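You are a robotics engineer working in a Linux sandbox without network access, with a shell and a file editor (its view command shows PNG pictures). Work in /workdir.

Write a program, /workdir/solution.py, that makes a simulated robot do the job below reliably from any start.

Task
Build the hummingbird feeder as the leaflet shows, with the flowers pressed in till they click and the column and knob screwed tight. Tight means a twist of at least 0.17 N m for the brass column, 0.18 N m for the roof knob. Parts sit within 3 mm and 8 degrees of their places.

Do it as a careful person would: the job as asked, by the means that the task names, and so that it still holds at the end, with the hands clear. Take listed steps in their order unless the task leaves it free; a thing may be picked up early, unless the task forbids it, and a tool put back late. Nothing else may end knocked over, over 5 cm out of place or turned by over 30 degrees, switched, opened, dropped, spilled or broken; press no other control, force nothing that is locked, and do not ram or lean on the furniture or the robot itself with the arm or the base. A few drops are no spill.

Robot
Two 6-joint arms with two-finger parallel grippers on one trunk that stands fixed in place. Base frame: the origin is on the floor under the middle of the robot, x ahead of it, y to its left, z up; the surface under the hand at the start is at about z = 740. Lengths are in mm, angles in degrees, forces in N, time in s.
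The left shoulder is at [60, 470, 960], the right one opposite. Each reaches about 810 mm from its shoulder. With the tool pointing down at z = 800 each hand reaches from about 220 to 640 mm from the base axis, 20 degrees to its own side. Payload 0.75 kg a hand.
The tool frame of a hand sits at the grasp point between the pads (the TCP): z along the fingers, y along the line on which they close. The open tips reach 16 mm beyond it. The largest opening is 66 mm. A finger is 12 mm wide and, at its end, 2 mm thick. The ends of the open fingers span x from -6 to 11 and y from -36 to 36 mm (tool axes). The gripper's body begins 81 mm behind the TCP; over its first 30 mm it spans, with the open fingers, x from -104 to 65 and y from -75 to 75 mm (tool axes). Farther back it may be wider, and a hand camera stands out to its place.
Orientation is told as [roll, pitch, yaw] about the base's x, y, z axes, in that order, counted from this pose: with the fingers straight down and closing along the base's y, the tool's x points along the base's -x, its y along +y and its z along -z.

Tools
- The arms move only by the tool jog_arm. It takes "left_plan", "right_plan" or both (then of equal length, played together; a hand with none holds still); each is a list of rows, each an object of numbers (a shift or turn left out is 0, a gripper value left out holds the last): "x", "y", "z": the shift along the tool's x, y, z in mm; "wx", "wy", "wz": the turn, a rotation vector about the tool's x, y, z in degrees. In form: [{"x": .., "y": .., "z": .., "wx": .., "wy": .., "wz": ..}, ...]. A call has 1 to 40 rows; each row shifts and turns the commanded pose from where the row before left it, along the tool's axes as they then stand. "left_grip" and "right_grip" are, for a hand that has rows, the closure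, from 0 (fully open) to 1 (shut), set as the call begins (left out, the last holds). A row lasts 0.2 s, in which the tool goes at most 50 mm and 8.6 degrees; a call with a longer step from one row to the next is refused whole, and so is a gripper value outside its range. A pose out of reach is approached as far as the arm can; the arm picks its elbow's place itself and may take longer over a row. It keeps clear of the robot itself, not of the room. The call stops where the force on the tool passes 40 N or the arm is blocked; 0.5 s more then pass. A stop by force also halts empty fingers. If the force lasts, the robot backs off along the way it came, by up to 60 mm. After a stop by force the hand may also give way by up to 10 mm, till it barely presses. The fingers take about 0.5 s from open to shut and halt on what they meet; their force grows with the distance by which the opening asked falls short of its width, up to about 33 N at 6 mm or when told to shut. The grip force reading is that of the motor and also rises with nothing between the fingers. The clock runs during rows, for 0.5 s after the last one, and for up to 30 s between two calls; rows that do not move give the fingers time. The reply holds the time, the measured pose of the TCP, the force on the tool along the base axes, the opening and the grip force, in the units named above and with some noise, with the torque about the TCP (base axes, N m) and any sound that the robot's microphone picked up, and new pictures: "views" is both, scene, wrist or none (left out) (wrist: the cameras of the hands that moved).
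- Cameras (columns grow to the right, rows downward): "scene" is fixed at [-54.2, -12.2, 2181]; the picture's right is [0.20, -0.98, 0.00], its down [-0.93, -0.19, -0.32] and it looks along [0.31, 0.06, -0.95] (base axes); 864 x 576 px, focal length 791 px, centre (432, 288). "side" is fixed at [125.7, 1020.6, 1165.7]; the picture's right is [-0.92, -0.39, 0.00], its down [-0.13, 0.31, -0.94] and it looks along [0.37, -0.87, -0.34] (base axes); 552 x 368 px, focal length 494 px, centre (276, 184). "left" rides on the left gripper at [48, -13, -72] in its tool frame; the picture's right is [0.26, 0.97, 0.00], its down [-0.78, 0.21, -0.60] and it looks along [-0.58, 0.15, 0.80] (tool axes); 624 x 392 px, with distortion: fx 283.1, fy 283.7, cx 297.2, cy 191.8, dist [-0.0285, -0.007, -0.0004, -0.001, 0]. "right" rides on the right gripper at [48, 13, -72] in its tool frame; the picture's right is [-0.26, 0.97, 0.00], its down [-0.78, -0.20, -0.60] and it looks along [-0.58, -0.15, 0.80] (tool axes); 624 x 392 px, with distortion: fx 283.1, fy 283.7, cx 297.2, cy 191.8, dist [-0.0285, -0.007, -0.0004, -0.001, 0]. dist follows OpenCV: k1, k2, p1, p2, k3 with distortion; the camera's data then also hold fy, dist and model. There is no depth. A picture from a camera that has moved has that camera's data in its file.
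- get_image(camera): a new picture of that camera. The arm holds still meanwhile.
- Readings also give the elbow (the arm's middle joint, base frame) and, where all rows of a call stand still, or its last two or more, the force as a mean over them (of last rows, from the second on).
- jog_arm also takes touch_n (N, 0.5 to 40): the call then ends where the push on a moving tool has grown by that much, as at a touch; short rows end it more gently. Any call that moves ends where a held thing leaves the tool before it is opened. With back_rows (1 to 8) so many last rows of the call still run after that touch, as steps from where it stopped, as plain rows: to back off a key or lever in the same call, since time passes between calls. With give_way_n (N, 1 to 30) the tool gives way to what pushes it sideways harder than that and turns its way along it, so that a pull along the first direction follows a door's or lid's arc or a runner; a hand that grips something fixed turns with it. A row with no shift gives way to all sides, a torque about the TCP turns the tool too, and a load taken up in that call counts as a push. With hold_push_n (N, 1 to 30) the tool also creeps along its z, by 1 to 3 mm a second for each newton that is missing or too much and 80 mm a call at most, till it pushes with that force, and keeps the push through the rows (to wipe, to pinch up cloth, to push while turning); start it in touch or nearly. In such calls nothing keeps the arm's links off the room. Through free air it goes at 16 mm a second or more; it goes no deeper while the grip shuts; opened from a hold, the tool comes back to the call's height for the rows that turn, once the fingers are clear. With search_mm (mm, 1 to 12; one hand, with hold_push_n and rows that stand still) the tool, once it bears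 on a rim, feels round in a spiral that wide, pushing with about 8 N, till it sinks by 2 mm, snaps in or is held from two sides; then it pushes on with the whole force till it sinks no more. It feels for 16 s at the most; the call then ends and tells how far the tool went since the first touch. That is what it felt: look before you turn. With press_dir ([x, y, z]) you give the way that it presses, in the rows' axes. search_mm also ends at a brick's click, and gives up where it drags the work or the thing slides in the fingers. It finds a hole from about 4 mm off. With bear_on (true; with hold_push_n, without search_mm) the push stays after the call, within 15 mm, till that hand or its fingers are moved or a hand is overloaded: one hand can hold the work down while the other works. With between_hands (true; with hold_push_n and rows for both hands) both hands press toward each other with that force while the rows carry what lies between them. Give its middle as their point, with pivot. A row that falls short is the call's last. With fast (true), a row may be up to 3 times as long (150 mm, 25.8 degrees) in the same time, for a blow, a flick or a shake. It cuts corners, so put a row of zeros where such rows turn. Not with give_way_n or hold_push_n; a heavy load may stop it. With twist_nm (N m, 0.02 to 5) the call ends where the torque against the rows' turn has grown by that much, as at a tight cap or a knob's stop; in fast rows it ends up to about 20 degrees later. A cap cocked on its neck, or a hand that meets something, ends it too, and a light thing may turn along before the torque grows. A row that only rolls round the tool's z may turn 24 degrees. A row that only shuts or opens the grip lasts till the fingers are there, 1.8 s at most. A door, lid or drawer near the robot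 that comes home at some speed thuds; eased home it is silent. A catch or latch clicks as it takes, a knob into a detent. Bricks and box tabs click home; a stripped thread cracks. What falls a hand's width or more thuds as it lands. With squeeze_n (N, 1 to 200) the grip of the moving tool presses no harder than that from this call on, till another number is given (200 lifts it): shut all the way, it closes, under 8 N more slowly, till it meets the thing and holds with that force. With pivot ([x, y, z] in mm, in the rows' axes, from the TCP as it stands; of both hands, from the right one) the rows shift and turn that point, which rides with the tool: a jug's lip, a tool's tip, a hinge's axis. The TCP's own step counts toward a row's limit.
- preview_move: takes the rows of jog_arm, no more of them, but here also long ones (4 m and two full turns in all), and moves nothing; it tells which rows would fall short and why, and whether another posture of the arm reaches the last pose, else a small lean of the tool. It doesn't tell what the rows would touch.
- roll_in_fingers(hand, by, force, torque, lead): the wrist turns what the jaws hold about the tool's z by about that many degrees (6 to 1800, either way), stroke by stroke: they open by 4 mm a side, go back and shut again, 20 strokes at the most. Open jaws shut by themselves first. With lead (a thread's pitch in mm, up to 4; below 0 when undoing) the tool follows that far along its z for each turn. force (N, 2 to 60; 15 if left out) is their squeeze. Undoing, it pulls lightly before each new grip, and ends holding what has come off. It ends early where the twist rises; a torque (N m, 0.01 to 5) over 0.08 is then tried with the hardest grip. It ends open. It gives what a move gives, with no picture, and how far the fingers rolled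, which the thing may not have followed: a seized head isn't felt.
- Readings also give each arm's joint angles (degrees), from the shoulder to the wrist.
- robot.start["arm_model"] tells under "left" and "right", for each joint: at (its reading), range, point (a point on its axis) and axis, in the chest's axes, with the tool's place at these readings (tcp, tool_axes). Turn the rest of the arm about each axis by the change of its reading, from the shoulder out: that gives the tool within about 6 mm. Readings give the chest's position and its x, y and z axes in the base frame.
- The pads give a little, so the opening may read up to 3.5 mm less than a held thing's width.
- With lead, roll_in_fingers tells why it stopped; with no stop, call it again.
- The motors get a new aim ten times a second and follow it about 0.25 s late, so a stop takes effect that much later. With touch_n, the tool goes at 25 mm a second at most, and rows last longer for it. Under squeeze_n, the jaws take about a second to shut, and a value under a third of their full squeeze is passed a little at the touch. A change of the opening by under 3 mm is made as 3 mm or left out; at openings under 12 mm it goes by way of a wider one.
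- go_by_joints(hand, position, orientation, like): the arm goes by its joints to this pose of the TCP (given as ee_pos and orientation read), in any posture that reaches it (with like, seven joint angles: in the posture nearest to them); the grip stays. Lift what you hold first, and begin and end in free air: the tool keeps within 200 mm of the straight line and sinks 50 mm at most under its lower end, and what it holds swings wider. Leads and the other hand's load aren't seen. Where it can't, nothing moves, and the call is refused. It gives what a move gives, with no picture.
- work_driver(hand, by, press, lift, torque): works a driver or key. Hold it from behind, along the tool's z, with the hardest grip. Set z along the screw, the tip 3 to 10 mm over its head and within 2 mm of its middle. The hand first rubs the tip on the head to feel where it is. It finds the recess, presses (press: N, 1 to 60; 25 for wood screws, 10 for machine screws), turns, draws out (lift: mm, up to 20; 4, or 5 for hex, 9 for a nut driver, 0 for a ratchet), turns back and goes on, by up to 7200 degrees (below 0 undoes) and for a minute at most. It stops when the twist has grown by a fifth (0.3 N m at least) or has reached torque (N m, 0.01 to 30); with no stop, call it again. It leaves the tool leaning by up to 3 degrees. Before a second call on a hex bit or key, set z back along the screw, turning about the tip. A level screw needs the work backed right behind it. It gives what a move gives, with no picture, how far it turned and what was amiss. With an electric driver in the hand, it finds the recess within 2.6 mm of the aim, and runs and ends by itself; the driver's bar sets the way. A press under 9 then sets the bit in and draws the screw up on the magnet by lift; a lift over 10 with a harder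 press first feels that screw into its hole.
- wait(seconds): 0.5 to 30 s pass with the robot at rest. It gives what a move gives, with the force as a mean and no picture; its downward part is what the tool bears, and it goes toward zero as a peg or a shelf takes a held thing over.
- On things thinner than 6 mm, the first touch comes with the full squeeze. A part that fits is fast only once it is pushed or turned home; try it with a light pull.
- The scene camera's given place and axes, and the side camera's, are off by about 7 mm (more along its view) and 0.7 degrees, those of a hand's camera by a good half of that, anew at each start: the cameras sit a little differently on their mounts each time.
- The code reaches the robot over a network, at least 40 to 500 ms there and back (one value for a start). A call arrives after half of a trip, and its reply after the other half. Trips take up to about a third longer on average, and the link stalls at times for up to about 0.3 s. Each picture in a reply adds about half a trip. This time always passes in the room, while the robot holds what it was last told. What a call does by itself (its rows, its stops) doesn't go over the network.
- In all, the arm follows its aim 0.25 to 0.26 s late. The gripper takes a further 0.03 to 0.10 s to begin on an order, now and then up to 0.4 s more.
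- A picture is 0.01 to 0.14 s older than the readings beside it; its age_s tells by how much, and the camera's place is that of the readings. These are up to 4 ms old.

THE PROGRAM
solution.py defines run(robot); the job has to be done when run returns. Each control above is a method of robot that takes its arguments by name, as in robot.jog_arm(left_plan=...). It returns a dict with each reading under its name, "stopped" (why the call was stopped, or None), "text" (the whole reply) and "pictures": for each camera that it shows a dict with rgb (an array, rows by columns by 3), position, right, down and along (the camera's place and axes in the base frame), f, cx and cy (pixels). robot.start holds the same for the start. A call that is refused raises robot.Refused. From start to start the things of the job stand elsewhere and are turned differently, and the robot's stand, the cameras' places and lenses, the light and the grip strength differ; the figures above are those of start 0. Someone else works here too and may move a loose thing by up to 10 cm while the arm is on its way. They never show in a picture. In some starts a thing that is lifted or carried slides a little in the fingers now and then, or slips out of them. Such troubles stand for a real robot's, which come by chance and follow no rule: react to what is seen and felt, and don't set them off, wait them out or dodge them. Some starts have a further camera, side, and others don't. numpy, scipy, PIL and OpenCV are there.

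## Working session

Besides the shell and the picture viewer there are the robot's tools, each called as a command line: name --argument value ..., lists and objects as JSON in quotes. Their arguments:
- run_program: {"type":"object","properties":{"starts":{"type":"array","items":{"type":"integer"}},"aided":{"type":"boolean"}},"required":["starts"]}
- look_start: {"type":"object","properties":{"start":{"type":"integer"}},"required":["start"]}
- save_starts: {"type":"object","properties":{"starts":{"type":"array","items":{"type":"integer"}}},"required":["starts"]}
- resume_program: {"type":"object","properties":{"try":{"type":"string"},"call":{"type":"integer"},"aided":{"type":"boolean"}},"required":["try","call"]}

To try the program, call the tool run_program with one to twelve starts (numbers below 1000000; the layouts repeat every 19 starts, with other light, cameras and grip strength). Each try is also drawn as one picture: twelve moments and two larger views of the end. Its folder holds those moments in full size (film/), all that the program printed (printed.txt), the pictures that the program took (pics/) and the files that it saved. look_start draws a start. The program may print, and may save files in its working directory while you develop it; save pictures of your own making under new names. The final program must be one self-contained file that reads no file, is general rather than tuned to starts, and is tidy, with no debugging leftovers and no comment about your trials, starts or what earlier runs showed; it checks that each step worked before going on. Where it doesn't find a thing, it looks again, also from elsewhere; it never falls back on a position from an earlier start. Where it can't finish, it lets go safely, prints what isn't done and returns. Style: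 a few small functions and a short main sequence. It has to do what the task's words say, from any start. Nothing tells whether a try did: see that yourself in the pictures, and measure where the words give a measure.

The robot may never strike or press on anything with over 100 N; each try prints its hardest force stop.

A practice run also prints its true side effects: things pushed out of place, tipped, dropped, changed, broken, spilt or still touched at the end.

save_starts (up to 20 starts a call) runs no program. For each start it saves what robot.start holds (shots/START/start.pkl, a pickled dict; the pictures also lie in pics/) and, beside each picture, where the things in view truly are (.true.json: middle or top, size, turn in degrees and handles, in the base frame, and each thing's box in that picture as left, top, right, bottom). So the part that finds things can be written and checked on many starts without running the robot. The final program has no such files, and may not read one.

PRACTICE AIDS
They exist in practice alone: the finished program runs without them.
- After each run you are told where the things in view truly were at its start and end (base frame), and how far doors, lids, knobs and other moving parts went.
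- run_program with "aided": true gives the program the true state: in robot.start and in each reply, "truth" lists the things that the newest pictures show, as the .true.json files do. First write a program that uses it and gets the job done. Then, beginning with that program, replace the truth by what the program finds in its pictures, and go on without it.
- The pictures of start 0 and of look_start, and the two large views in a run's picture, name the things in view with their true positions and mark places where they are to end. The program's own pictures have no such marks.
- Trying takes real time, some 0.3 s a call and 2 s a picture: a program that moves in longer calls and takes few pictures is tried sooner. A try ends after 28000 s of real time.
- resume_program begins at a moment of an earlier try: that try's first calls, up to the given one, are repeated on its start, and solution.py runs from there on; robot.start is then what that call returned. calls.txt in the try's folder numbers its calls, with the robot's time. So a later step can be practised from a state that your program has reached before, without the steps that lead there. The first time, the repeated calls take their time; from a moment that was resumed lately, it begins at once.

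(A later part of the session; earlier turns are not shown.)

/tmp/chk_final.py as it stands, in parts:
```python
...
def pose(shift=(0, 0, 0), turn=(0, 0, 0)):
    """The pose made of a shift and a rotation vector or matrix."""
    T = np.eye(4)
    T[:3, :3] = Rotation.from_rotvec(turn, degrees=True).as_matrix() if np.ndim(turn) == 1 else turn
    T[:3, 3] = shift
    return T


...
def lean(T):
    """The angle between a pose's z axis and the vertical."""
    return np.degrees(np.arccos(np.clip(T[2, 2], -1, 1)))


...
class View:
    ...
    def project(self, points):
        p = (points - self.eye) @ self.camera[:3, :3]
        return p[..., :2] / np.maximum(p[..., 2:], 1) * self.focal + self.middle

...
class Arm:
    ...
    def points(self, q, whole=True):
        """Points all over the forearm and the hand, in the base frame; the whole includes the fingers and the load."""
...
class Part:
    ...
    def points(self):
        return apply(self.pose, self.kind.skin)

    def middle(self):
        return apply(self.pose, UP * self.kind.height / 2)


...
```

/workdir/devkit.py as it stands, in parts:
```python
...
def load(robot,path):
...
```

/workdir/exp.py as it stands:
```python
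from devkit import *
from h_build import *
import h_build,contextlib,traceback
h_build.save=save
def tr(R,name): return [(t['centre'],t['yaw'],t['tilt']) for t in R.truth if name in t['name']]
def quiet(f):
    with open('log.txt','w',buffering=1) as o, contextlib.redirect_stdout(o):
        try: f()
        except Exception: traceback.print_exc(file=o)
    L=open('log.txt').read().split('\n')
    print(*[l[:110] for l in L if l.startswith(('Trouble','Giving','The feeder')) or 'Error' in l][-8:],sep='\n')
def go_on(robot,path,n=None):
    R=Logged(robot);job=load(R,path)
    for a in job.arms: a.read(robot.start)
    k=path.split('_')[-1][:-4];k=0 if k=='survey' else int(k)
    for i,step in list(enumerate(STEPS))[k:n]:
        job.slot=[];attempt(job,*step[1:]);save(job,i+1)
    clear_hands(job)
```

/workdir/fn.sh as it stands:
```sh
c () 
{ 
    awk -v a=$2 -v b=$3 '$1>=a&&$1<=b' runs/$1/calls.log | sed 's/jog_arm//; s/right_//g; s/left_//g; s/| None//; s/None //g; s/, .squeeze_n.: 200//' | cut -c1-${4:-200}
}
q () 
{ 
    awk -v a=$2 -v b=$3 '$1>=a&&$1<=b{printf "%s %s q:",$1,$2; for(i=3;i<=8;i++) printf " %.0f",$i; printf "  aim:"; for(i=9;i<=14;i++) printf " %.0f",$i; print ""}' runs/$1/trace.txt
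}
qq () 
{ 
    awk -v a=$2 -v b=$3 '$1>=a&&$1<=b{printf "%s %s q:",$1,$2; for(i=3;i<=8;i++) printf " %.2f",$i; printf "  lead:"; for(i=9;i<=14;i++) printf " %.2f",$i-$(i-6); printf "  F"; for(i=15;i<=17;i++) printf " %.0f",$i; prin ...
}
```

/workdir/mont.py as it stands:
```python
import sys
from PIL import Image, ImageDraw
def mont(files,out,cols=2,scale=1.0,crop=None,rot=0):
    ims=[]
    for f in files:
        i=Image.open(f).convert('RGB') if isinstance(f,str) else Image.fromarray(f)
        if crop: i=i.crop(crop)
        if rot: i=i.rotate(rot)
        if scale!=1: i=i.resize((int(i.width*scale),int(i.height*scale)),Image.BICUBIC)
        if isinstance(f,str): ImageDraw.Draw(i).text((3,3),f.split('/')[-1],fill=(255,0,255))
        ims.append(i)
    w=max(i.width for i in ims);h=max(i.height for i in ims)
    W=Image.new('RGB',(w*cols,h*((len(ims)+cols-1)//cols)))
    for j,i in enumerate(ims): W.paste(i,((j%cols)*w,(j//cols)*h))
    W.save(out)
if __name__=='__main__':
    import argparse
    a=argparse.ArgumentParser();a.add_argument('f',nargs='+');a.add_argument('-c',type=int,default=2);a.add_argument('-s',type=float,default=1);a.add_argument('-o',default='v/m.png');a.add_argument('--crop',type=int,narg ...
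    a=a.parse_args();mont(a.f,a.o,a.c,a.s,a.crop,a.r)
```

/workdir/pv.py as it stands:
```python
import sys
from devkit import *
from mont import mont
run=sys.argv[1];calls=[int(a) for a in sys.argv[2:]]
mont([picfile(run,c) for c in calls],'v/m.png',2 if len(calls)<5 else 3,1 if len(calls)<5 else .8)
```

```bash
cd /workdir; for s in 88 94 96 101 83; do echo == $s; grep -n -B7 -A9 "^Trouble" runs/053_start$s/log.txt | cut -c1-220 | head -70; done
```

```text
== 88
23-  track [0.68 0.68] [ 0.89  1.63 -0.99  0.07  0.2  -0.13] other [-0.31  1.91 -0.38] hold  top [ 0.  -0.  -0.4 -2. ] [0.68]
24-== checkpoint 1 call 98 t 227
25-  plan ant moat left tilt 45 final [375. 136. 765.] cost 29 here 13
26-  seen [ 1.76  0.24  0.95 -0.46 -0.73 -0.29] 0.84 0.39
27-  gripped 24.7 [-0.07  0.15 -0.28] 33.0
28-  hold [ 0.2   0.13  0.66  0.   -1.8  -0.1 ] 0.76 24.7
29-  track [0.6  0.58 0.61] [-1.9   0.99  0.13 -0.05 -0.03  0.62] other [ 1.27 -0.04 -0.12] [-0.05  1.27  0.47] hold [-0.    0.    0.01 -0.04  0.02 -0.03] top [0.  0.  0.1 9.9] [0.32 0.77]
30:Trouble: the feeder is not where it was
31-TROUBLE at call 120 
32-  found feeder [396.23  89.2  740.01] 1.0 0.67
33-  track [0.7  0.69] [ 0.61  0.1  -0.44 -0.08  0.32 -0.02] other [-1.17  0.14 -0.86] hold  top [-0.  -0.  -0.2 -0.2] [0.7]
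34-  hold [ 5.23  0.08  7.45 -0.35 -5.08 -0.32] 0.78 24.7
35-  set down [ 1.09 -1.86  0.37 -0.4  -0.02  0.21] [-6.8, 5.7, 6.7]
36-  as expected? 0.7 [528.8   29.07 740.97]
37-  site [396.84  89.3 ] -> [384.06 130.  ] [470. 682.] 38.0 room 101.0
38-  plan foot right tilt 35 final [384. 130. 740.] cost 9 here 1
39-  track [0.63] [-2.44 -1.56  0.44  0.04  0.29 -0.  ] other hold  top [ 0.   0.   0.2 -0. ] [0.63]
--
209-  track [0.72 0.73] [ 0.1  -0.14  0.08 -0.01  0.05 -1.16] other [-0.65  0.44  0.36] hold  top [ 0.2 -0.2  0.4  0.8] [0.   0.   0.   0.58 0.27 0.7  0.72]
210-  top 0.72 0.54 0.4
211-== checkpoint 13 call 724 t 1366
212-  plan roof right tilt 55 final [382. 135. 940.] cost 19 here 7
213-  seen [-0.07  1.43 -0.04 -0.15  0.08  0.06] 0.74 0.55
214-  gripped 23.8 [-0.18  0.53 -0.39] 33.3
215-  jog: right stopped in row 2 (right hand): the held thing left the tool; the commanded pose is now the measured one
216:Trouble: the right hand was stopped: stopped in row 2 (right hand): the held thing left the tool; the commanded pose is now the measured one
217-TROUBLE at call 739 
218-  rebase left [ 0.6  0.4 -0.3 -0.5  0.1  2.3]
219-  found feeder [379.54 134.81 740.66] -3.0 0.64
220-  track [0.72 0.72] [ 0.17 -1.25 -0.23 -0.02  0.31 -0.87] other [0.46 0.26 0.31] [1.42 2.02 0.18] [ 0.38  3.81 -0.07] hold  top [-0.  -0.1  0.4  0.1] [0.76 0.86 0.   0.67 0.33 0.79 0.69]
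221-  as expected? 0.79 [ 527.86 -276.77  740.88]
222-  plan roof right tilt 55 final [380. 133. 940.] cost 18 here 7
223-  seen [-0.75  1.33 -0.03 -0.03  0.02  0.01] 0.73 0.56
224-  gripped 23.3 [-0.34 -0.25  0.27] 32.8
225-  hold [ 0.29 -0.08 -0.14 -0.05 -0.23  0.07] 0.74 23.3
== 94
33-   peck [ 1.4 -0.8  1.2] [ 0.2  0.9 -3.4] [ 0.3  0.7 -5.7] [-0.   1.4 -7.3] [1.6, -0.8, 2.3]
34-  lowered 1 [-0.23 -0.17  0.97 -0.15 -0.1   0.15] [-2.7, 2.6, 3.9]
35-  track [0.75 0.75] [ 0.1   0.11 -1.65  0.14  0.17 -0.06] other [-0.95  0.73  1.98] hold  top [ 0.   0.1  1.3 -0.3] [0.7  0.77]
36-  top 0.77 0.42 1.4
37-== checkpoint 2 call 143 t 317
38-  plan spacer left tilt -45 final [356.  96. 798.] cost 19 here 1
39-  seen [ 5.85 -1.92  0.   -0.08 -0.01 -0.04] 0.12 0.3
40:Trouble: the spacer is not where it was
41-TROUBLE at call 147 
42-  found feeder [355.54  95.84 740.42] 0.0 0.68
43-  track [0.75 0.75] [-0.13 -0.53 -0.28 -0.05  0.16 -0.01] other [ 0.44 -0.23  0.34] [ 0.88  1.09 -0.11] [-0.34  2.74 -0.29] hold  top [ 0.2  0.1  0.7 -0. ] [0.71 0.79]
44-  as expected? 0.07 [402.35 287.78 739.64]
45-  table [(np.float64(0.82), array([345., 328., 757.]))]
46-  found [('spacer', array([344.53, 327.71, 740.36]), 0, np.float64(0.82))]
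47-  plan spacer left tilt -45 final [355.  95. 800.] cost 18 here 0
48-  seen [ 0.17 -1.23  0.17 -0.03  0.02  0.  ] 0.8 0.58
49-  touched 29.3 4.5
--
128-  jog: right right hand out of reach, approached as far as the arm can: row 17 (row 17: joint 5 at its end (1 is at the shoulder); short by 7.0 mm and 0.0 degrees)
129-  jog: right right hand out of reach, approached as far as the arm can: row 1 (row 1: joint 5 at its end (1 is at the shoulder); short by 11.0 mm and 4.0 degrees)
130-  travel miss [  81. -380.   45.    1.   -0. -165.]
131-  jog: right right hand out of reach, approached as far as the arm can: row 1 (row 1: joint 5 at its end (1 is at the shoulder); short by 17.0 mm and 0.0 degrees)
132-  travel miss [  82. -380.   45.    2.   -0. -165.]
133-  jog: right right hand out of reach, approached as far as the arm can: row 1 (row 1: joint 5 at its end (1 is at the shoulder); short by 15.0 mm and 0.0 degrees)
134-  travel miss [  82. -380.   45.    2.   -0. -165.]
135:Trouble: the right hand did not get there
136-TROUBLE at call 425 
137-  jog: right right hand out of reach, approached as far as the arm can: row 1 (row 1: joint 5 at its end (1 is at the shoulder); short by 8.0 mm and 0.0 degrees)
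138-  found feeder [355.37  95.28 740.14] -0.0 0.64
139-  track [0.68 0.69] [-0.09  0.26  0.29  0.05  0.25  0.65] other [0.72 0.18 0.27] hold  top [-0.1 -0.1 -0.2  3.5] [0.59 0.73 0.   0.68 0.41 0.74]
140-  hold [-1.22 -0.25  0.62 -0.    0.96  0.01] 0.79 26.4
141-  set down [ 1.52  1.03 -1.35  0.15 -0.47 -0.18] [0.6, -1.7, 8.3]
142-  as expected? 0.78 [ 320.3  -311.26  740.8 ]
143-  plan flower right tilt -40 final [323. 124. 875.] cost 19 here 0
144-  rebase right [ 1.5  0.9  0.3 -1.4 -1.7  2.3]
== 96
65-  track [0.77 0.77] [ 1.   -0.26 -1.25  0.12  0.19 -0.02] other [-0.8   2.72  0.18] hold  top [-0.   0.1  0.3  0.1] [0.71 0.   0.   0.78]
66-  top 0.78 0.68 0.4
67-== checkpoint 4 call 228 t 456
68-  plan basin left tilt 5 final [371.  73. 853.] cost 1 here 0
69-  seen [ 0.34 -0.26  0.04 -0.13 -0.4  -0.35] 0.84 0.78
70-  gripped 25.4 [-0.62 -0.13 -0.73] 33.2
71-  jog: left stopped in row 1 (left hand): the held thing left the tool; the commanded pose is now the measured one
72:Trouble: the left hand was stopped: stopped in row 1 (left hand): the held thing left the tool; the commanded pose is now the measured one
73-TROUBLE at call 245 
74-  found feeder [369.21  73.82 740.51] -0.0 0.72
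75-  track [0.78 0.78] [ 0.84 -3.01 -1.73  0.08  0.23  0.08] other [ 1.14  0.64 -0.45] [0.46 3.66 0.64] [-0.61  4.01  0.54] hold  top [-0.   0.1  0.8 -0.1] [0.74 0.85 0.   0.77]
76-  as expected? 0.73 [500.16 157.23 740.4 ]
77-  plan basin left tilt 5 final [370.  71. 854.] cost 1 here 0
78-  seen [ 0.48 -0.89 -0.83 -0.37 -0.36 -0.01] 0.85 0.75
79-  gripped 25.4 [ 0.82 -0.53 -0.02] 33.6
80-  hold [ 1.38  0.29  2.95  0.3  -2.38 -0.54] 0.66 25.4
81-  track [0.78 0.79 0.79] [ 0.71 -0.99 -1.54  0.15  0.01 -0.04] other [1.07 1.63 0.82] [-1.11  2.73  0.26] hold [ 0.05  0.02 -0.02  0.01 -0.16 -0.27] top [-0.1  0.1  0.4  0.1] [0.79 0.   0.   0.83 0.68]
== 101
123-   press [ 1.59 -1.05 -5.51] [6.5, 10.6, 22.4]
124-   press [ 1.48 -1.61 -5.81] [3.5, 5.7, 22.8]
125-   press [ 1.52 -1.52 -6.31] [1.7, 1.1, 19.1]
126-   eased [ 1.82 -1.09 -6.32] [4.4, 6.2, 10.2]
127-== checkpoint 8 call 450 t 799
128-  plan flower left tilt -5 final [336. 107. 875.] cost 1 here 0
129-  seen [ -4.09   1.63  -0.24   0.02  -0.08 -15.53] 0.36 0.12
130:Trouble: the flower is not where it was
131-TROUBLE at call 453 
132-  found feeder [368.54  78.23 740.3 ] -1.0 0.64
133-  track [0.78 0.78] [-0.63 -0.85 -0.58  0.13 -0.17 -0.7 ] other [ 0.01 -1.47  1.44] [0.54 0.44 2.26] [0.09 1.33 0.89] hold  top [ 0.1 -0.3 -0.3 -2.8] [0.68 0.83 0.   0.78 0.46 0.86]
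134-  as expected? 0.14 [366.92 432.84 738.43]
135-  table [(np.float64(0.72), array([374., 424., 746.]))]
136-  found [('flower', array([374.58, 435.73, 739.32]), 63, np.float64(0.72))]
137-  plan flower left tilt 20 final [338. 108. 875.] cost 4 here 0
138-  seen [ 0.93 -1.15  1.23  0.15  0.04 -0.13] 0.72 0.39
139-  touched 27.0 6.3
--
152-   press [-0.75  1.38 -7.19] [4.1, -5.5, 18.1]
153-   eased [-0.06  0.87 -7.11] [1.9, -2.1, 4.9]
154-== checkpoint 9 call 511 t 945
155-  plan flower right tilt 15 final [338.  46. 874.] cost 11 here 7
156-  seen [ -0.21  -4.98   0.07   0.16  -0.04 -15.74] 0.5 0.3
157-  touched 0.0 18.2
158-  gripped 0.0 [-1.39 -0.86 -1.  ] 18.3
159:Trouble: the flower is not in the fingers
160-TROUBLE at call 520 
161-  found feeder [368.1   78.1  740.31] -0.0 0.64
162-  track [0.77 0.77] [-0.14 -0.65 -1.03  0.05 -0.1  -0.5 ] other [-0.5  -1.57  1.5 ] [0.36 0.23 2.26] [-0.09  1.59  0.93] hold  top [ 0.3 -0.2  0.1 -1.2] [0.71 0.81 0.   0.77 0.37 0.85]
163-  as expected? 0.02 [ 307.24 -442.97  742.49]
164-  table [(np.float64(0.22), array([ 350., -361.,  748.])), (np.float64(0.77), array([ 281., -516.,  754.]))]
165-  found [('flower', array([ 281.34, -516.6 ,  767.46]), 178, np.float64(0.77))]
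166-  plan flower right tilt 140 final [ 491. -103.  757.] cost 33 here 0
167-  seen [-0.64  0.67  0.26  0.1   0.1   0.72] 0.73 0.44
168-  touched 16.0 7.1
== 83
142-   press [-0.2  -0.24 -2.2 ] [4.5, 10.5, 18.6]
143-   press [-0.54  0.43 -3.34] [6.1, 12.2, 21.1]
144-   eased [-1.01  0.86 -3.52] [-1.6, -0.7, 6.9]
145-== checkpoint 10 call 481 t 897
146-== checkpoint 11 call 481 t 897
147-  plan column right tilt -90 RELAY [ 522. -130.  751.] cost 74 here 13
148-  seen [  1.9    5.91  -1.54  -0.28   0.03 -15.05] 0.13 0.19
149:Trouble: the column is not where it was
150-TROUBLE at call 484 
151-  found feeder [390.44  83.26 740.79] -0.0 0.65
152-  track [0.72 0.72] [ 0.13 -1.82 -0.58 -0.07  0.24 -0.25] other [ 0.31 -0.01  0.2 ] [0.04 2.07 1.02] [-0.44  2.64  0.43] hold  top [ 0.1  0.1  1.  -2. ] [0.67 0.8  0.   0.74 0.31 0.76]
153-  no view from left
154-  as expected? 0.07 [ 313.98 -242.34  755.86]
155-  table [(np.float64(0.72), array([ 300., -163.,  753.]))]
156-  found [('column', array([ 306.54, -122.28,  755.17]), 93, np.float64(0.72))]
157-  plan column right tilt -60 final [391.  82. 908.] cost 46 here 29
158-  seen [-0.3  -0.49 -0.45 -0.27  0.12 -0.57] 0.75 0.78
```

```bash
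cd /workdir; grep -h -B1 "eased" runs/053_start*/log.txt | grep -v '^--' | cut -c1-120 | paste - - | head -40; grep -c "pop" runs/053_start*/calls.log; grep -h "snap" runs/053_start88/calls.log | cut -c1-200
```

```text
   press [-0.15 -0.4  -5.82] [10.1, -13.1, 23.9]	   eased [ 0.03 -0.73 -5.53] [0.9, -4.1, 10.9]
   press [ 1.52 -1.52 -6.31] [1.7, 1.1, 19.1]	   eased [ 1.82 -1.09 -6.32] [4.4, 6.2, 10.2]
   press [-0.75  1.38 -7.19] [4.1, -5.5, 18.1]	   eased [-0.06  0.87 -7.11] [1.9, -2.1, 4.9]
   press [ 0.42 -0.16 -5.56] [0.7, 10.6, 17.9]	   eased [ 0.5   0.09 -5.23] [0.9, 0.2, 4.9]
   press [ 0.17  0.05 -5.37] [5.1, -7.4, 18.0]	   eased [ 0.31 -0.29 -5.17] [0.1, -2.7, 10.0]
   press [-0.82  0.18 -5.99] [-0.6, 0.3, 18.7]	   eased [-0.78  0.09 -5.61] [-4.8, 3.7, 5.1]
   press [-1.   -0.39 -4.33] [4.1, 12.8, 22.1]	   eased [-0.31  0.41 -4.4 ] [1.0, 6.9, 7.9]
   press [-0.54  0.43 -3.34] [6.1, 12.2, 21.1]	   eased [-1.01  0.86 -3.52] [-1.6, -0.7, 6.9]
   press [-0.26 -0.47 -4.87] [9.9, -10.8, 19.7]	   eased [-0.1  -0.44 -4.65] [4.9, -5.5, 8.7]
   press [-0.42  0.77 -7.03] [1.9, 0.5, 20.6]	   eased [-0.2   0.59 -6.62] [1.4, 0.6, 6.9]
   press [ 0.05  0.23 -2.53] [3.0, 9.2, 15.9]	   eased [ 0.57  0.49 -2.23] [2.9, 5.4, 9.1]
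   press [-2.74 -0.13 -3.28] [0.2, 1.3, 25.9]	   eased [-2.71 -0.15 -2.87] [0.6, 1.7, 5.2]
   press [-0.86 -0.02 -5.63] [2.5, 2.7, 17.8]	   eased [-0.77 -0.01 -5.5 ] [0.1, 0.5, 4.7]
   press [-0.56  1.95 -4.09] [4.1, -3.0, 17.9]	   eased [-0.91  1.84 -3.49] [2.7, -2.4, 9.2]
   press [-0.46  2.67 -5.91] [7.9, -7.3, 27.2]	   eased [-0.08  2.27 -5.7 ] [5.6, -5.6, 7.5]
   press [-0.48 -0.82 -5.45] [0.5, 0.4, 24.6]	   eased [-0.67 -0.29 -5.21] [-1.9, -8.2, 6.0]
   press [-0.15  0.7  -5.69] [8.9, -6.3, 26.8]	   eased [-0.18  0.52 -5.38] [5.2, -3.1, 9.0]
   press [-0.59  0.75 -5.5 ] [1.7, -0.6, 24.4]	   eased [-0.57  0.65 -5.5 ] [3.9, -4.7, 9.9]
   press [-2.26  0.65 -5.58] [3.4, -6.8, 21.9]	   eased [-2.26  0.54 -5.28] [2.9, -3.3, 8.4]
   press [-0.04  0.46 -5.51] [3.7, -4.6, 16.3]	   eased [-0.22  0.45 -5.39] [5.2, -4.3, 6.9]
   press [-0.23  0.06 -4.77] [1.7, 2.2, 22.4]	   eased [-0.33  0.06 -4.36] [-1.8, -2.3, 6.0]
   press [-0.63  1.21 -6.47] [5.8, -7.1, 21.5]	   eased [-0.33  0.95 -6.27] [1.2, -3.6, 8.9]
   press [ 0.29 -0.26 -3.71] [3.0, 10.4, 16.5]	   eased [ 0.23 -0.51 -3.35] [-2.3, -6.3, 1.6]
   press [-0.54 -0.23 -3.7 ] [3.1, 9.3, 16.6]	   eased [-0.49  0.23 -3.79] [3.2, 8.0, 8.8]
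   press [ 0.48 -0.12 -3.48] [8.8, 14.2, 21.4]	   eased [ 0.67  0.25 -3.57] [3.0, 6.1, 8.8]
   press [ 0.79 -0.2  -4.7 ] [4.7, -6.0, 21.0]	   eased [ 0.83 -0.45 -4.8 ] [-1.5, 1.3, 8.9]
   press [-0.36  0.13 -4.41] [2.3, -3.8, 22.3]	   eased [-0.33 -0.39 -4.7 ] [3.4, -4.3, 11.6]
   press [ 0.8   0.82 -2.67] [9.4, 11.2, 24.0]	   eased [ 1.03  1.12 -2.37] [2.9, 3.7, 7.4]
   press [ 0.34  0.85 -5.36] [6.6, -4.9, 25.3]	   eased [ 0.62  0.59 -4.95] [4.1, -2.7, 10.1]
   press [ 0.18 -0.48 -2.76] [-0.7, -1.5, 13.7]	   eased [-0.01 -0.74 -2.46] [-1.4, -7.5, 4.1]
   press [-1.66  0.03 -6.11] [2.8, 7.1, 21.7]	   eased [-1.91  1.25 -6.12] [0.7, 1.7, 7.8]
   press [ 0.33 -1.25 -3.77] [4.5, 2.2, 16.9]	   eased [ 0.47 -1.08 -3.65] [5.1, 2.6, 9.1]
runs/053_start101/calls.log:0
runs/053_start83/calls.log:0
runs/053_start88/calls.log:0
runs/053_start89/calls.log:0
runs/053_start90/calls.log:0
runs/053_start94/calls.log:0
runs/053_start96/calls.log:0
runs/053_start99/calls.log:0
433 851.6 jog_arm {'left_plan': 3} | [417.4, 101.8, 904.5] [4.4, -26.5, -47.8] [9.9, -10.8, 19.7] [0.12, -0.01, -0.04] 26.2 32.8 | None heard: snap
475 921.7 jog_arm {'left_plan': 3} | [421.9, 165.8, 896.7] [4.4, -48.4, -139.7] [1.9, 0.5, 20.6] [-0.29, -0.01, 0.11] 26.4 31.1 | None heard: snap
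514 997.6 jog_arm {'right_plan': 3} | [345.2, 159.8, 898.8] [2.0, 44.6, -129.9] [3.0, 9.2, 15.9] [0.17, -0.21, 0.01] 26.4 30.0 | None heard: snap
563 1097.5 jog_arm {'right_plan': 3} | [356.3, 102.8, 904.0] [-2.6, -31.3, 69.8] [0.2, 1.3, 25.9] [0.33, -0.34, -0.02] 26.4 32.4 | None heard: snap
```

```bash
cd /workdir; . ./fn.sh; c 053_start101 510 522 220; python pv.py 053_start101 514 | tail -1; c 053_start94 412 428 260; qq 053_start94 415 426
```

```text
510 943.7  {'plan': 4} | [324.9, 110.6, 934.6] [0.4, -19.3, -43.6] [0.0, 0.0, -3.6] [-0.09, -0.08, -0.02] 37.3 0.1  
511 944.7  {'plan': 1, 'grip': 0.0} | [324.2, 110.0, 936.1] [0.5, -19.4, -43.5] [1.1, -0.6, -4.1] [-0.15, -0.09, 0.0] 65.9 0.0  
512 950.1  {'plan': 18} | [341.2, 420.0, 1023.1] [-0.3, -3.5, -7.2] [3.4, 0.0, 0.8] [-0.03, -0.13, 0.0] 65.9 0.0  
513 958.0  {'plan': 36, 'grip': 0.0} | [308.3, -426.8, 838.7] [-0.9, -11.7, -102.3] [0.3, 0.2, 3.2] [-0.02, 0.16, -0.06] 65.9 0.0  
514 958.0 get_image {'camera': 'right'}  | taken
515 959.6  {'plan': 4, 'grip': 0.28787878787878785} | [301.7, -439.3, 816.9] [-1.3, -13.0, -88.3] [1.1, 1.9, 2.9] [-0.05, 0.13, -0.05] 47.0 0.1  
516 961.0  {'plan': 4} | [300.9, -443.8, 799.6] [-1.3, -13.0, -88.0] [1.6, 0.6, 2.9] [-0.04, 0.12, -0.07] 47.0 0.1  
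517 962.2  {'plan': 3} | [300.4, -446.7, 787.8] [-1.2, -13.0, -88.0] [1.9, 1.3, 2.7] [-0.08, 0.11, -0.04] 47.0 0.0  
518 963.4  {'plan': 3} | [299.8, -450.1, 774.0] [-1.3, -13.0, -88.0] [2.1, 1.5, 2.8] [-0.09, 0.13, -0.04] 47.0 0.1  
519 967.0  {'plan': 1, 'squeeze_n': 5, 'grip': 1.0} | [299.1, -450.8, 773.4] [-1.4, -13.1, -88.1] [-1.7, 0.0, 2.0] [-0.01, 0.01, 0.02] 0.0 18.2  
520 967.8  {'plan': 1, 'grip': 1.0} | [298.9, -450.9, 773.3] [-1.4, -13.1, -88.1] [0.1, 0.2, 2.1] [-0.06, 0.09, 0.01] 0.0 18.3  
521 968.6  {'plan': 1, 'grip': 0.0} | [338.3, 420.9, 1028.7] [-0.2, -2.6, -7.1] [-0.2, -0.4, -2.3] [-0.03, -0.12, 0.02] 65.9 0.1  
522 969.6  {'plan': 1, 'grip': 0.8333333333333334} | [298.6, -450.9, 773.1] [-1.5, -13.1, -88.1] [-0.3, 0.1, 1.3] [-0.01, 0.03, 0.03] 11.0 0.0  
412 862.8  {'plan': 1} | [337.2, -296.5, 788.0] [-3.5, 38.5, 41.3] [-0.9, -0.1, 2.3] [-0.05, 0.06, 0.01] 47.0 0.0  
413 864.1  {'plan': 2} | [331.5, -300.5, 779.4] [-3.3, 38.7, 41.6] [0.9, 1.7, 1.7] [-0.01, 0.12, -0.03] 47.0 0.0  
414 865.6  {'plan': 3} | [326.2, -305.9, 767.5] [-3.2, 38.7, 41.7] [1.1, 1.2, 1.2] [-0.07, 0.13, -0.03] 47.0 0.0  
415 866.6  {'plan': 1} | [325.1, -308.2, 765.4] [-3.3, 38.6, 41.3] [3.4, 2.5, -2.0] [-0.08, 0.1, -0.01] 47.0 0.0  
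416 867.7  {'plan': 1} | [324.6, -308.4, 766.4] [-3.3, 38.9, 41.3] [-1.5, -1.9, -3.1] [0.11, -0.08, 0.02] 47.0 0.0  
417 868.6  {'plan': 1} | [325.4, -306.2, 767.4] [-3.4, 38.7, 41.5] [-2.2, -1.3, -1.5] [0.12, -0.11, -0.03] 47.0 0.1  
418 869.6  {'plan': 1} | [325.8, -306.3, 766.9] [-3.5, 38.6, 41.6] [4.4, 3.4, -2.2] [-0.13, 0.11, -0.01] 47.0 0.0  
419 872.0  {'plan': 1, 'squeeze_n': 5, 'grip': 1.0} | [325.0, -307.4, 766.2] [-3.3, 38.6, 41.4] [5.0, 2.2, 0.0] [-0.08, 0.09, -0.04] 27.0 6.4  
420 873.2  {'plan': 1, 'grip': 1.0} | [325.0, -307.6, 766.3] [-3.4, 38.6, 41.4] [2.7, 2.6, -0.2] [0.0, 0.08, -0.04] 26.4 32.3  
421 874.3  {'plan': 2} | [324.1, -308.5, 807.8] [-3.6, 38.7, 41.1] [4.1, 3.1, -3.2] [0.08, -0.12, 0.03] 26.4 32.6  
422 878.7  {'plan': 40} | [410.1, -247.7, 983.4] [-4.4, 38.7, 39.6] [-8.1, -5.3, -2.2] [0.1, -0.16, 0.0] 26.4 32.4  right hand out of reach, approached as far as the arm can: row 17 (row 17: joint 5 at its end (1 is at the shoulder); short by 7.0 mm and 0.0 de
423 879.7  {'plan': 14} | [411.7, -248.7, 984.3] [-4.0, 38.7, 41.0] [-7.8, -5.5, -2.2] [0.01, 0.1, -0.02] 26.4 32.3  right hand out of reach, approached as far as the arm can: row 1 (row 1: joint 5 at its end (1 is at the shoulder); short by 11.0 mm and 4.0 de
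424 880.7  {'plan': 37} | [412.1, -248.7, 984.6] [-4.0, 38.6, 41.1] [-7.6, -6.0, -1.5] [0.16, -0.09, 0.03] 26.4 32.5  right hand out of reach, approached as far as the arm can: row 1 (row 1: joint 5 at its end (1 is at the shoulder); short by 17.0 mm and 0.0 d
425 881.8  {'plan': 37} | [412.2, -248.8, 984.2] [-4.0, 38.6, 41.1] [5.7, 3.3, 2.1] [-0.09, 0.14, -0.06] 26.4 32.2  right hand out of reach, approached as far as the arm can: row 1 (row 1: joint 5 at its end (1 is at the shoulder); short by 15.0 mm and 0.0 deg
426 882.8  {'plan': 1, 'grip': 0.0} | [335.9, 422.4, 1028.6] [-0.1, -1.4, -12.3] [0.8, -0.4, -3.4] [0.03, -0.13, 0.02] 66.1 0.0  
427 883.9  {'plan': 5} | [412.0, -250.2, 983.5] [-4.1, 38.9, 41.3] [8.7, 6.6, 1.9] [-0.08, 0.13, -0.02] 26.4 32.6  right hand out of reach, approached as far as the arm can: row 1 (row 1: joint 5 at its end (1 is at the shoulder); short by 8.0 mm and 0.0 degre
428 889.3  {'plan': 23} | [328.3, -426.5, 1026.1] [-0.7, -1.4, 9.0] [5.8, 1.1, 2.1] [-0.06, 0.1, -0.01] 26.4 32.6  
415 0 q: 35.74 40.20 99.68 -6.90 78.42 -2.98  lead: -0.23 -0.55 0.50 -0.23 -0.07 -0.14  F 3 2 -2
416 0 q: 35.77 40.18 99.61 -6.89 78.80 -2.99  lead: 0.13 -0.74 0.02 -0.23 -0.08 -0.21  F -2 -2 -3
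417 0 q: 36.04 40.14 99.30 -6.93 78.96 -2.96  lead: -0.05 -0.88 0.19 -0.19 -0.16 -0.24  F -2 -1 -2
418 0 q: 36.06 40.17 99.32 -7.08 78.80 -2.97  lead: -0.46 -1.07 0.72 -0.02 -0.29 -0.26  F 4 3 -2
419 0 q: 35.86 40.13 99.61 -6.88 78.56 -2.99  lead: -0.25 -1.03 0.44 -0.22 -0.06 -0.24  F 5 2 0
420 0 q: 35.88 40.09 99.65 -6.97 78.55 -2.95  lead: -0.28 -1.00 0.39 -0.13 -0.04 -0.28  F 3 3 -0
421 0 q: 35.87 34.30 100.35 -6.90 83.72 -3.35  lead: -0.24 -1.36 0.33 -0.11 0.50 -0.33  F 4 3 -3
422 0 q: 35.70 39.74 52.89 -8.40 125.48 -7.96  lead: 39.04 5.23 0.58 -26.45 -69.24 -112.86  F -8 -5 -2
423 0 q: 35.69 39.81 52.58 -9.00 125.57 -9.44  lead: 0.01 -0.07 0.31 0.60 -0.09 1.48  F -8 -6 -2
424 0 q: 35.68 39.80 52.49 -9.07 125.55 -9.57  lead: 39.31 5.96 0.69 -25.63 -69.56 -111.17  F -8 -6 -2
425 0 q: 35.67 39.81 52.54 -9.07 125.48 -9.57  lead: 39.33 5.95 0.64 -25.63 -69.49 -111.17  F 6 3 2
426 1 q: -9.67 -15.47 112.49 -0.17 81.58 2.65  lead: -0.34 -0.99 -0.07 0.65 -0.26 -0.37  F 1 -0 -3
```

View /workdir/v/m.png

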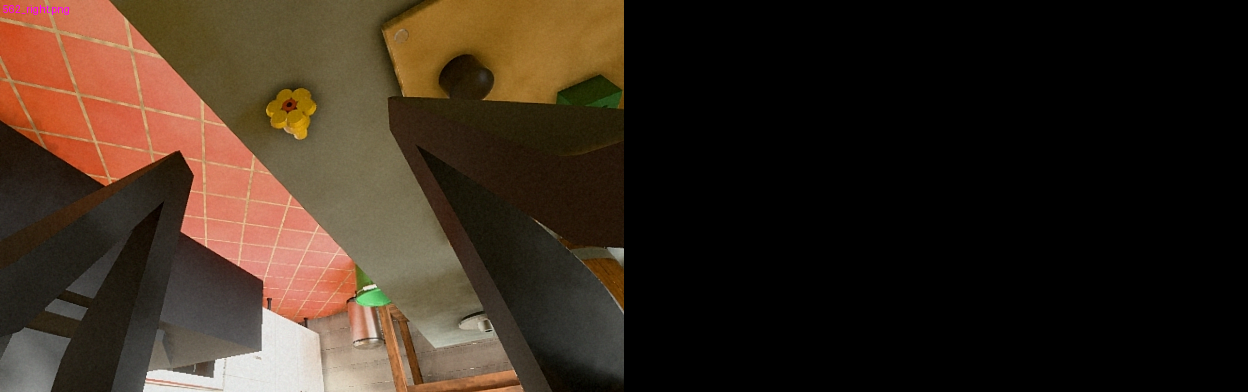

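```bash
cd /workdir; cat src/a_geometry.py | sed -n 1,125p
```

```text
"""Builds the hummingbird feeder with two arms. Lengths are in mm, angles in degrees, poses are 4 x 4 matrices."""
import contextlib
import copy
import functools
import itertools
import operator
import re

import cv2
import numpy as np
from numpy.linalg import inv, norm
from scipy.ndimage import maximum_filter
from scipy.sparse import coo_matrix
from scipy.sparse.csgraph import connected_components
from scipy.spatial import ConvexHull, cKDTree
from scipy.spatial.transform import Rotation

TABLE = 740.0
UP = np.array([0, 0, 1.0])
HERE = np.eye(4)
DOWN = np.diag([-1.0, 1, -1, 1])
first = operator.itemgetter(0)


class Trouble(Exception):
    """A step did not work."""


class NoWay(Trouble):
    """A move was not begun."""


MISHAPS = Trouble, ValueError, IndexError, cv2.error  # the last three come from pictures that show nothing to go by


# ---------------------------------------------------------------- poses

def pose(shift=(0, 0, 0), turn=(0, 0, 0)):
    """The pose made of a shift and a rotation vector or matrix."""
    T = np.eye(4)
    T[:3, :3] = Rotation.from_rotvec(turn, degrees=True).as_matrix() if np.ndim(turn) == 1 else turn
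    T[:3, 3] = shift
    return T


def spin(axis, angle):
    """The turn about the x, y or z axis."""
    i, j = {'x': (1, 2), 'y': (2, 0), 'z': (0, 1)}[axis]
    T = np.eye(4)
    T[i, i] = T[j, j] = np.cos(np.radians(angle))
    T[j, i] = np.sin(np.radians(angle))
    T[i, j] = -T[j, i]
    return T


def lift(height):
    return pose(UP * height)


def twist(T):
    """The shift and the rotation vector of a pose, as six numbers."""
    return np.r_[T[:3, 3], Rotation.from_matrix(T[:3, :3]).as_rotvec(degrees=True)]


def untwist(x):
    return pose(x[:3], x[3:])


def apply(T, points):
    return np.asarray(points) @ T[:3, :3].T + T[:3, 3]


def unit(v):
    return v / (norm(v, axis=-1, keepdims=True) + 1e-12)


def wrap(angle, period=360):
    return (angle + period / 2) % period - period / 2


def bearing(v):
    return np.degrees(np.arctan2(v[1], v[0]))


def lean(T):
    """The angle between a pose's z axis and the vertical."""
    return np.degrees(np.arccos(np.clip(T[2, 2], -1, 1)))


def between(A, B, step=10.0):
    """Poses along the straight way from A to B."""
    x = twist(inv(A) @ B)
    n = int(max(norm(x[:3]) / step, norm(x[3:]) / 4)) + 1
    return [A @ untwist(x * k / n) for k in range(1, n + 1)]


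# ---------------------------------------------------------------- shapes

def ring(radius, z, n, at=(0, 0)):
    a = (np.arange(n) + .5) * 2 * np.pi / n
    return np.c_[at[0] + radius * np.cos(a), at[1] + radius * np.sin(a), np.full(n, float(z))]


def line(a, b, n):
    """Points of a straight edge, each with its direction."""
    return np.c_[a + np.outer((np.arange(n) + .5) / n, b - a), np.tile(unit(b - a), (n, 1))]


class Lump:
    """A convex body, perhaps with a hole, that hides what lies behind it."""

    def __init__(self, corners, hole=None):
        planes = ConvexHull(corners).equations
        self.planes = planes[np.unique(planes.round(4), axis=0, return_index=True)[1]]
        self.hole = hole
        self.fixed = np.zeros((0, 6))

    def edges(self, eye):
        return self.fixed

    def span(self, points, rays, grow):
        """How far along each ray it enters and leaves the body."""
        room = grow - (points @ self.planes[:, :3].T + self.planes[:, 3])
        rate = rays @ self.planes[:, :3].T
        t = room / np.where(np.abs(rate) < 1e-9, 1e-9, rate)
```

```bash
cd /workdir; cat devkit.py | head -90; ls runs/053_start101 runs/053_start101/pics | head -30; sed -n 1,30p runs/053_start101/log.txt | cut -c1-200
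```

```text
"""dev harness: logging robot wrapper, checkpoints, overlays"""
import sys,pickle,os,time,glob
sys.path.insert(0,'/workdir/src')
import numpy as np,cv2
np.set_printoptions(precision=2,suppress=True,linewidth=220)
CAP=1800
class Logged:
    def __init__(s,robot,n0=0):
        s._r=robot;s.start=robot.start;s.Refused=robot.Refused;s.n=n0;s.f=open('calls.log','w');s.truth=robot.start.get('truth');s.clock=robot.start['clock']
    def note(s,arm,rep):
        if arm.side+'_moment' in rep:
            with open('trace.txt','a') as f: print(s.n,int(arm.side=='left'),*arm.q,*arm.aim,*rep[arm.side+'_wrist_force'],*rep[arm.side+'_moment'],file=f)
    def remarks(s,rep):
        return ' / '.join(l for l in rep['text'].split('\n') if not l.startswith(('left_','right_','clock','chest','left joints','right joints','truth','stops so far')))
    def __getattr__(s,name):
        if name.startswith('_'): raise AttributeError(name)
        def f(**kw):
            if s.n>CAP: raise RuntimeError('call cap')
            s.n+=1;rep=getattr(s._r,name)(**kw);s.clock=rep.get('clock',s.clock)
            if rep.get('truth'): s.truth=rep['truth']
            h=kw.get('hand') or kw.get('camera') or ('left' if 'left_plan' in kw else 'right')
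            k={a:(len(b) if a.endswith('_plan') else b) for a,b in kw.items()}
            print(s.n,round(s.clock,1),name,k,'|',*[rep.get(h+x) for x in('_ee_pos','_orientation','_wrist_force','_moment','_width','_finger_force')],'|',rep.get('stopped'),s.remarks(rep),file=s.f,flush=True)
            return rep
        return f
def save(job,name):
    r=job.robot
    import d_parts as D
    class P(pickle.Pickler):
        def persistent_id(s,o): return 'robot' if o is r else o.name if type(o).__name__=='Kind' and o in D.KINDS else None
    for a in job.arms: a.reply={k:v for k,v in a.reply.items() if k!='pictures'}
    if name!='survey': job.views=None
    P(open(f'state_{name}.pkl','wb')).dump((r.n,job));print('== checkpoint',name,'call',r.n,'t',round(r.clock))
def load(robot,path):
    import d_parts as D
    KN={k.name:k for k in vars(D).values() if isinstance(k,D.Kind)}
    class U(pickle.Unpickler):
        def persistent_load(s,k): return robot if k=='robot' else KN[k]
    n,job=U(open(path,'rb')).load()
    if robot is not None: robot.n=n
    for v in list(getattr(job,'views',None) or [])+list(getattr(job,'shots',None) or []):
        if hasattr(v,'others'): v.other_hand=v.others[0]
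        if not hasattr(v,'screen'): v.screen=[]
    for p in job.loose+job.built: p.handle=None
    for a in job.arms:
        if not hasattr(a,'balance'):
            import b_vision as B
            sv=job if getattr(job,'views',None) else None
            if sv is None:
                f=os.path.join(os.path.dirname(path),'state_survey.pkl');sv=U(open(f,'rb')).load()[1] if os.path.exists(f) else None
            a.balance=B.colour_balance([v for v in sv.views if v.arm.side==a.side]) if sv else np.ones(3,np.float32)
    return job
def overlay(view,items,name=None,scale=2):
    from a_geometry import apply
    im=cv2.resize(view.rgb,None,fx=scale,fy=scale,interpolation=cv2.INTER_CUBIC)
    for S,T in items:
        X,U,N=view.outline(S,T,[o for o in items if o[0] is not S])
        for u in U: cv2.circle(im,tuple((((u+.5)*scale-.5)*16).astype(int)),12,(0,255,255),-1,cv2.LINE_AA,4)
    if name: cv2.imwrite(name,im[...,::-1])
    return im
TN={'feeder foot':'FOOT','ant moat':'MOAT','bamboo spacer':'SPACER','perch ring':'PERCH','nectar basin':'BASIN','feeder cover':'COVER','feeder roof':'ROOF','feeder flower':'FLOWER','brass column':'COLUMN','roof knob':'KNOB'}
def truth_parts(things):
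    import d_parts as D
    out=[]
    for t in things:
        if t['name'] in TN:
            k=getattr(D,TN[t['name']]);out.append(D.Part(k,D.pose(t['centre'])@D.spin('z',t['yaw'])@D.spin('y',t['tilt'])@D.lift(-t['size'][2]/2)))
    return out
def layout(n):
    import json
    th={}
    for f in sorted(glob.glob(f'/workdir/shots/{n%19}/pics/*.true.json')):
        for t in json.load(open(f))['things']: th[(t['name'],tuple(t['centre']))]=t
    return list(th.values())
def picfile(run,call):
    """picture file of a get_image call of a run (call numbers of calls.log)"""
    calls=[int(l.split()[0]) for l in open(f'/workdir/runs/{run}/calls.log') if ' get_image ' in l]
    files=sorted((f for f in glob.glob(f'/workdir/runs/{run}/pics/*.png') if not os.path.basename(f).startswith('000')),key=lambda f:int(os.path.basename(f).split('_')[0]))
    return files[len(files)-len(calls)+calls.index(call)]
def reply_at(run,call):
    """q, width of both arms at a call"""
    q={}
    for l in open(f'/workdir/runs/{run}/trace.txt'):
        v=l.split()
        if int(v[0])<=call: q['left' if v[1]=='1' else 'right']=np.array(v[2:8],float)
    w={}
    for l in open(f'/workdir/runs/{run}/calls.log'):
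        if int(l.split()[0])<=call and 'jog_arm' in l:
            w['left' if 'left_plan' in l else 'right']=float(l.split('|')[1].split()[-2])
    return q,w
runs/053_start101:
calls.log
calls.txt
film
film.png
log.txt
pics
printed.txt
solution.py
state_1.pkl
state_10.pkl
state_11.pkl
state_12.pkl
state_13.pkl
state_14.pkl
state_15.pkl
state_16.pkl
state_2.pkl
state_3.pkl
state_4.pkl
state_5.pkl
state_6.pkl
state_7.pkl
state_8.pkl
state_9.pkl
state_survey.pkl
trace.txt

runs/053_start101/pics:
000_left.json
calibration 2897 1237 669 0.118
== checkpoint survey call 38 t 106
  site [485.66  13.07] -> [360.52  70.  ] [500. 618.] 87.0 room 113.0
  plan ant moat left tilt 0 final [381. 210. 740.] cost 0 here 0
  seen [-0.37  0.67 -1.46  0.09 -0.35  0.27] 0.87 0.54
  gripped 24.8 [ 0.25  0.28 -0.07] 32.8
  hold [ 0.19 -0.09  0.61  0.06  0.07 -0.33] 0.87 24.8
  set down [ 0.62 -1.16 -1.17 -0.22 -0.25  0.02] [-5.4, 3.6, 7.6]
  plan flower left tilt -5 final [371. 440. 740.] cost 1 here 0
  seen [-0.47 -0.2  -0.6   0.15  0.02  0.38] 0.78 0.64
  touched 27.0 7.2
  gripped 26.2 [ 0.31  0.57 -2.67] 31.6
  hold [-0.28  0.19  2.2   0.17  1.19  0.16] 0.78 26.2
  set down [ 1.14 -1.44  4.62 -0.34 -0.41  0.07] [-4.6, 0.7, 3.5]
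  plan flower left tilt 0 final [301. 200. 740.] cost 0 here 0
  seen [-0.43 -0.23 -0.34  0.11 -0.05 -0.56] 0.74 0.49
  touched 27.2 3.4
  gripped 26.2 [ 0.22  0.61 -0.99] 30.5
  hold [-1.55  0.16  4.36  0.07  2.   -0.19] 0.75 26.2
  set down [ 1.3  -1.07 -2.8  -0.2  -0.37  0.08] [0.6, 0.7, 7.7]
  plan foot right tilt 30 final [361.  70. 740.] cost 5 here 5
  track [0.69] [ 0.   -1.05 -0.06 -0.03 -0.08 -0.07] other hold  top [ 0. -0. -0. -1.] [0.69]
  gripped 11.8 [-0.24 -0.45 -1.13] 32.6
   drag [-119.7   62.1   -0.1    0.6   -1.2  -41.7] [-7.1, -7.3, -9.4] 11.8
   drag [-119.6   61.4   -0.     1.1   -0.1  -36.4] [12.4, 4.5, 0.8] 12.0
   drag [-110.7   62.3   -0.5    1.5   -0.9  -31.1] [16.2, 4.3, -1.6] 11.8
   drag [-90.5  53.6  -0.5   2.1  -1.9 -27.1] [12.8, 4.7, -5.9] 11.8
   drag [-72.4  45.2  -0.3   2.4  -2.1 -23.5] [12.9, 6.8, -8.8] 11.8
   drag [-52.3  33.   -0.4   2.8  -2.3 -19.4] [8.0, 5.7, -6.1] 11.8
   drag [-36.1  24.6  -0.9   3.   -2.6 -14.5] [3.7, 3.6, -9.3] 11.8
```

```bash
cd /workdir; cat > t70.py <<'E'
from exp import *
import devkit
job=devkit.load(None,'runs/053_start101/state_survey.pkl')
for p in job.loose: print(p.kind.name,p.pose[:3,3].round(),round(lean(p.pose)),getattr(p,'score',None))
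p=[p for p in job.loose if p.kind is FLOWER and p.pose[1,3]<-400][0]
ims=[]
for v in job.views:
    u=v.project(p.middle()[None])
    u=u[0] if isinstance(u,tuple) else u
    u=np.array(u).reshape(-1)[:2]
    if 30<u[0]<594 and 30<u[1]<362:
        x,y=int(u[0]),int(u[1]);ims.append(cv2.resize(v.rgb[y-30:y+30,x-30:x+30],None,fx=4,fy=4))
cv2.imwrite('v/m.png',np.hstack(ims)[...,::-1])
E
python t70.py; grep -n "get_image" runs/053_start101/calls.log | sed -n 18,80p | awk '{printf "%s %s %s; ", $1,$2,$5}'
```

```text
ant moat [358. 148. 740.] 0 0.8439846512981817
perch ring [470. 331. 739.] 0 0.8395407925191218
basin [501. 160. 739.] 0 0.8647874518689886
cover [ 491. -151.  741.] 0 0.9003926556498999
roof [ 495. -318.  741.] 0 0.8276190781670373
spacer [301. 252. 738.] 1 0.867511565178469
column [343. -85. 753.] 92 0.814056573671369
knob [ 298. -227.  741.] 1 0.793870422321518
flower [375.  18. 740.] 1 0.7937596342945625
flower [ 298. -444.  741.] 2 0.7917411456329044
flower [293.  -1. 740.] 1 0.7907642096733895
flower [ 291. -105.  739.] 2 0.7779318200089049
38:38 106.5 'right'}; 41:41 143.2 'left'}; 50:50 154.0 'left'}; 64:64 174.8 'left'}; 75:75 192.9 'left'}; 87:87 211.4 'left'}; 98:98 231.2 'left'}; 110:110 249.7 'right'}; 139:139 283.1 'right'}; 141:141 287.4 'left'}; 144:144 295.5 'left'}; 152:152 308.3 'left'}; 154:154 314.9 'right'}; 156:156 323.6 'right'}; 182:182 352.9 'left'}; 183:183 352.9 'right'}; 187:187 370.1 'left'}; 199:199 393.3 'left'}; 202:202 405.2 'right'}; 205:205 418.5 'right'}; 239:239 455.7 'left'}; 240:240 455.7 'right'}; 243:243 468.3 'left'}; 254:254 482.6 'left'}; 256:256 490.7 'right'}; 258:258 497.9 'right'}; 282:282 524.3 'left'}; 283:283 524.3 'right'}; 286:286 535.3 'left'}; 297:297 550.6 'left'}; 299:299 558.8 'right'}; 302:302 569.3 'right'};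 319:319 588.2 'left'}; 320:320 588.2 'right'}; 323:323 595.7 'right'}; 333:333 609.8 'right'}; 335:335 614.2 'left'}; 338:338 624.5 'left'}; 360:360 647.2 'right'}; 361:361 647.2 'left'}; 364:364 661.7 'left'}; 375:375 678.5 'left'}; 377:377 685.9 'right'}; 379:379 695.1 'right'}; 405:405 732.6 'right'}; 421:421 755.6 'right'}; 423:423 760.1 'left'}; 426:426 771.0 'left'}; 453:453 812.7 'left'}; 459:459 820.6 'left'}; 461:461 824.9 'left'}; 464:464 836.5 'right'}; 466:466 841.0 'right'}; 469:469 863.5 'left'}; 471:471 868.1 'left'}; 473:473 876.2 'left'}; 475:475 886.1 'left'}; 484:484 900.7 'left'}; 486:486 908.5 'right'}; 488:488 916.7 'right'}; 514:514 958.0 'right'}; 528:528 981.9 'left'}; 530:530 986.1 'left'}; 
```

View /workdir/v/m.png

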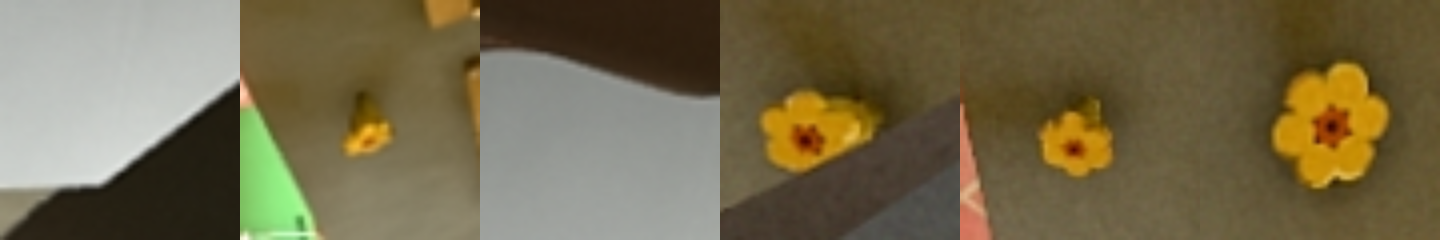

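```bash
cd /workdir; cat > t71.py <<'E'
from exp import *
import devkit
job=devkit.load(None,'runs/053_start101/state_survey.pkl')
P=np.array([298,-444,755.]);arm=job.arms[1];arm.width=66
for l in open('runs/053_start101/trace.txt'):
    v=l.split()
    if v[1]=='0' and int(v[0])<516:
        d=norm(arm.points(np.array(v[2:8],float))-P,axis=1).min()
        if d<130: print(v[0],round(d),end='; ')
E
python t71.py; echo; python pv.py 053_start101 461 464 466 514 | tail -1; ls runs/053_start101/film
```

```text
513 77; 515 57; 
00_0s.png
01_49s.png
02_139s.png
03_195s.png
04_278s.png
05_437s.png
06_605s.png
07_922s.png
08_1078s.png
09_1261s.png
10_1551s.png
11_1756s.png
```

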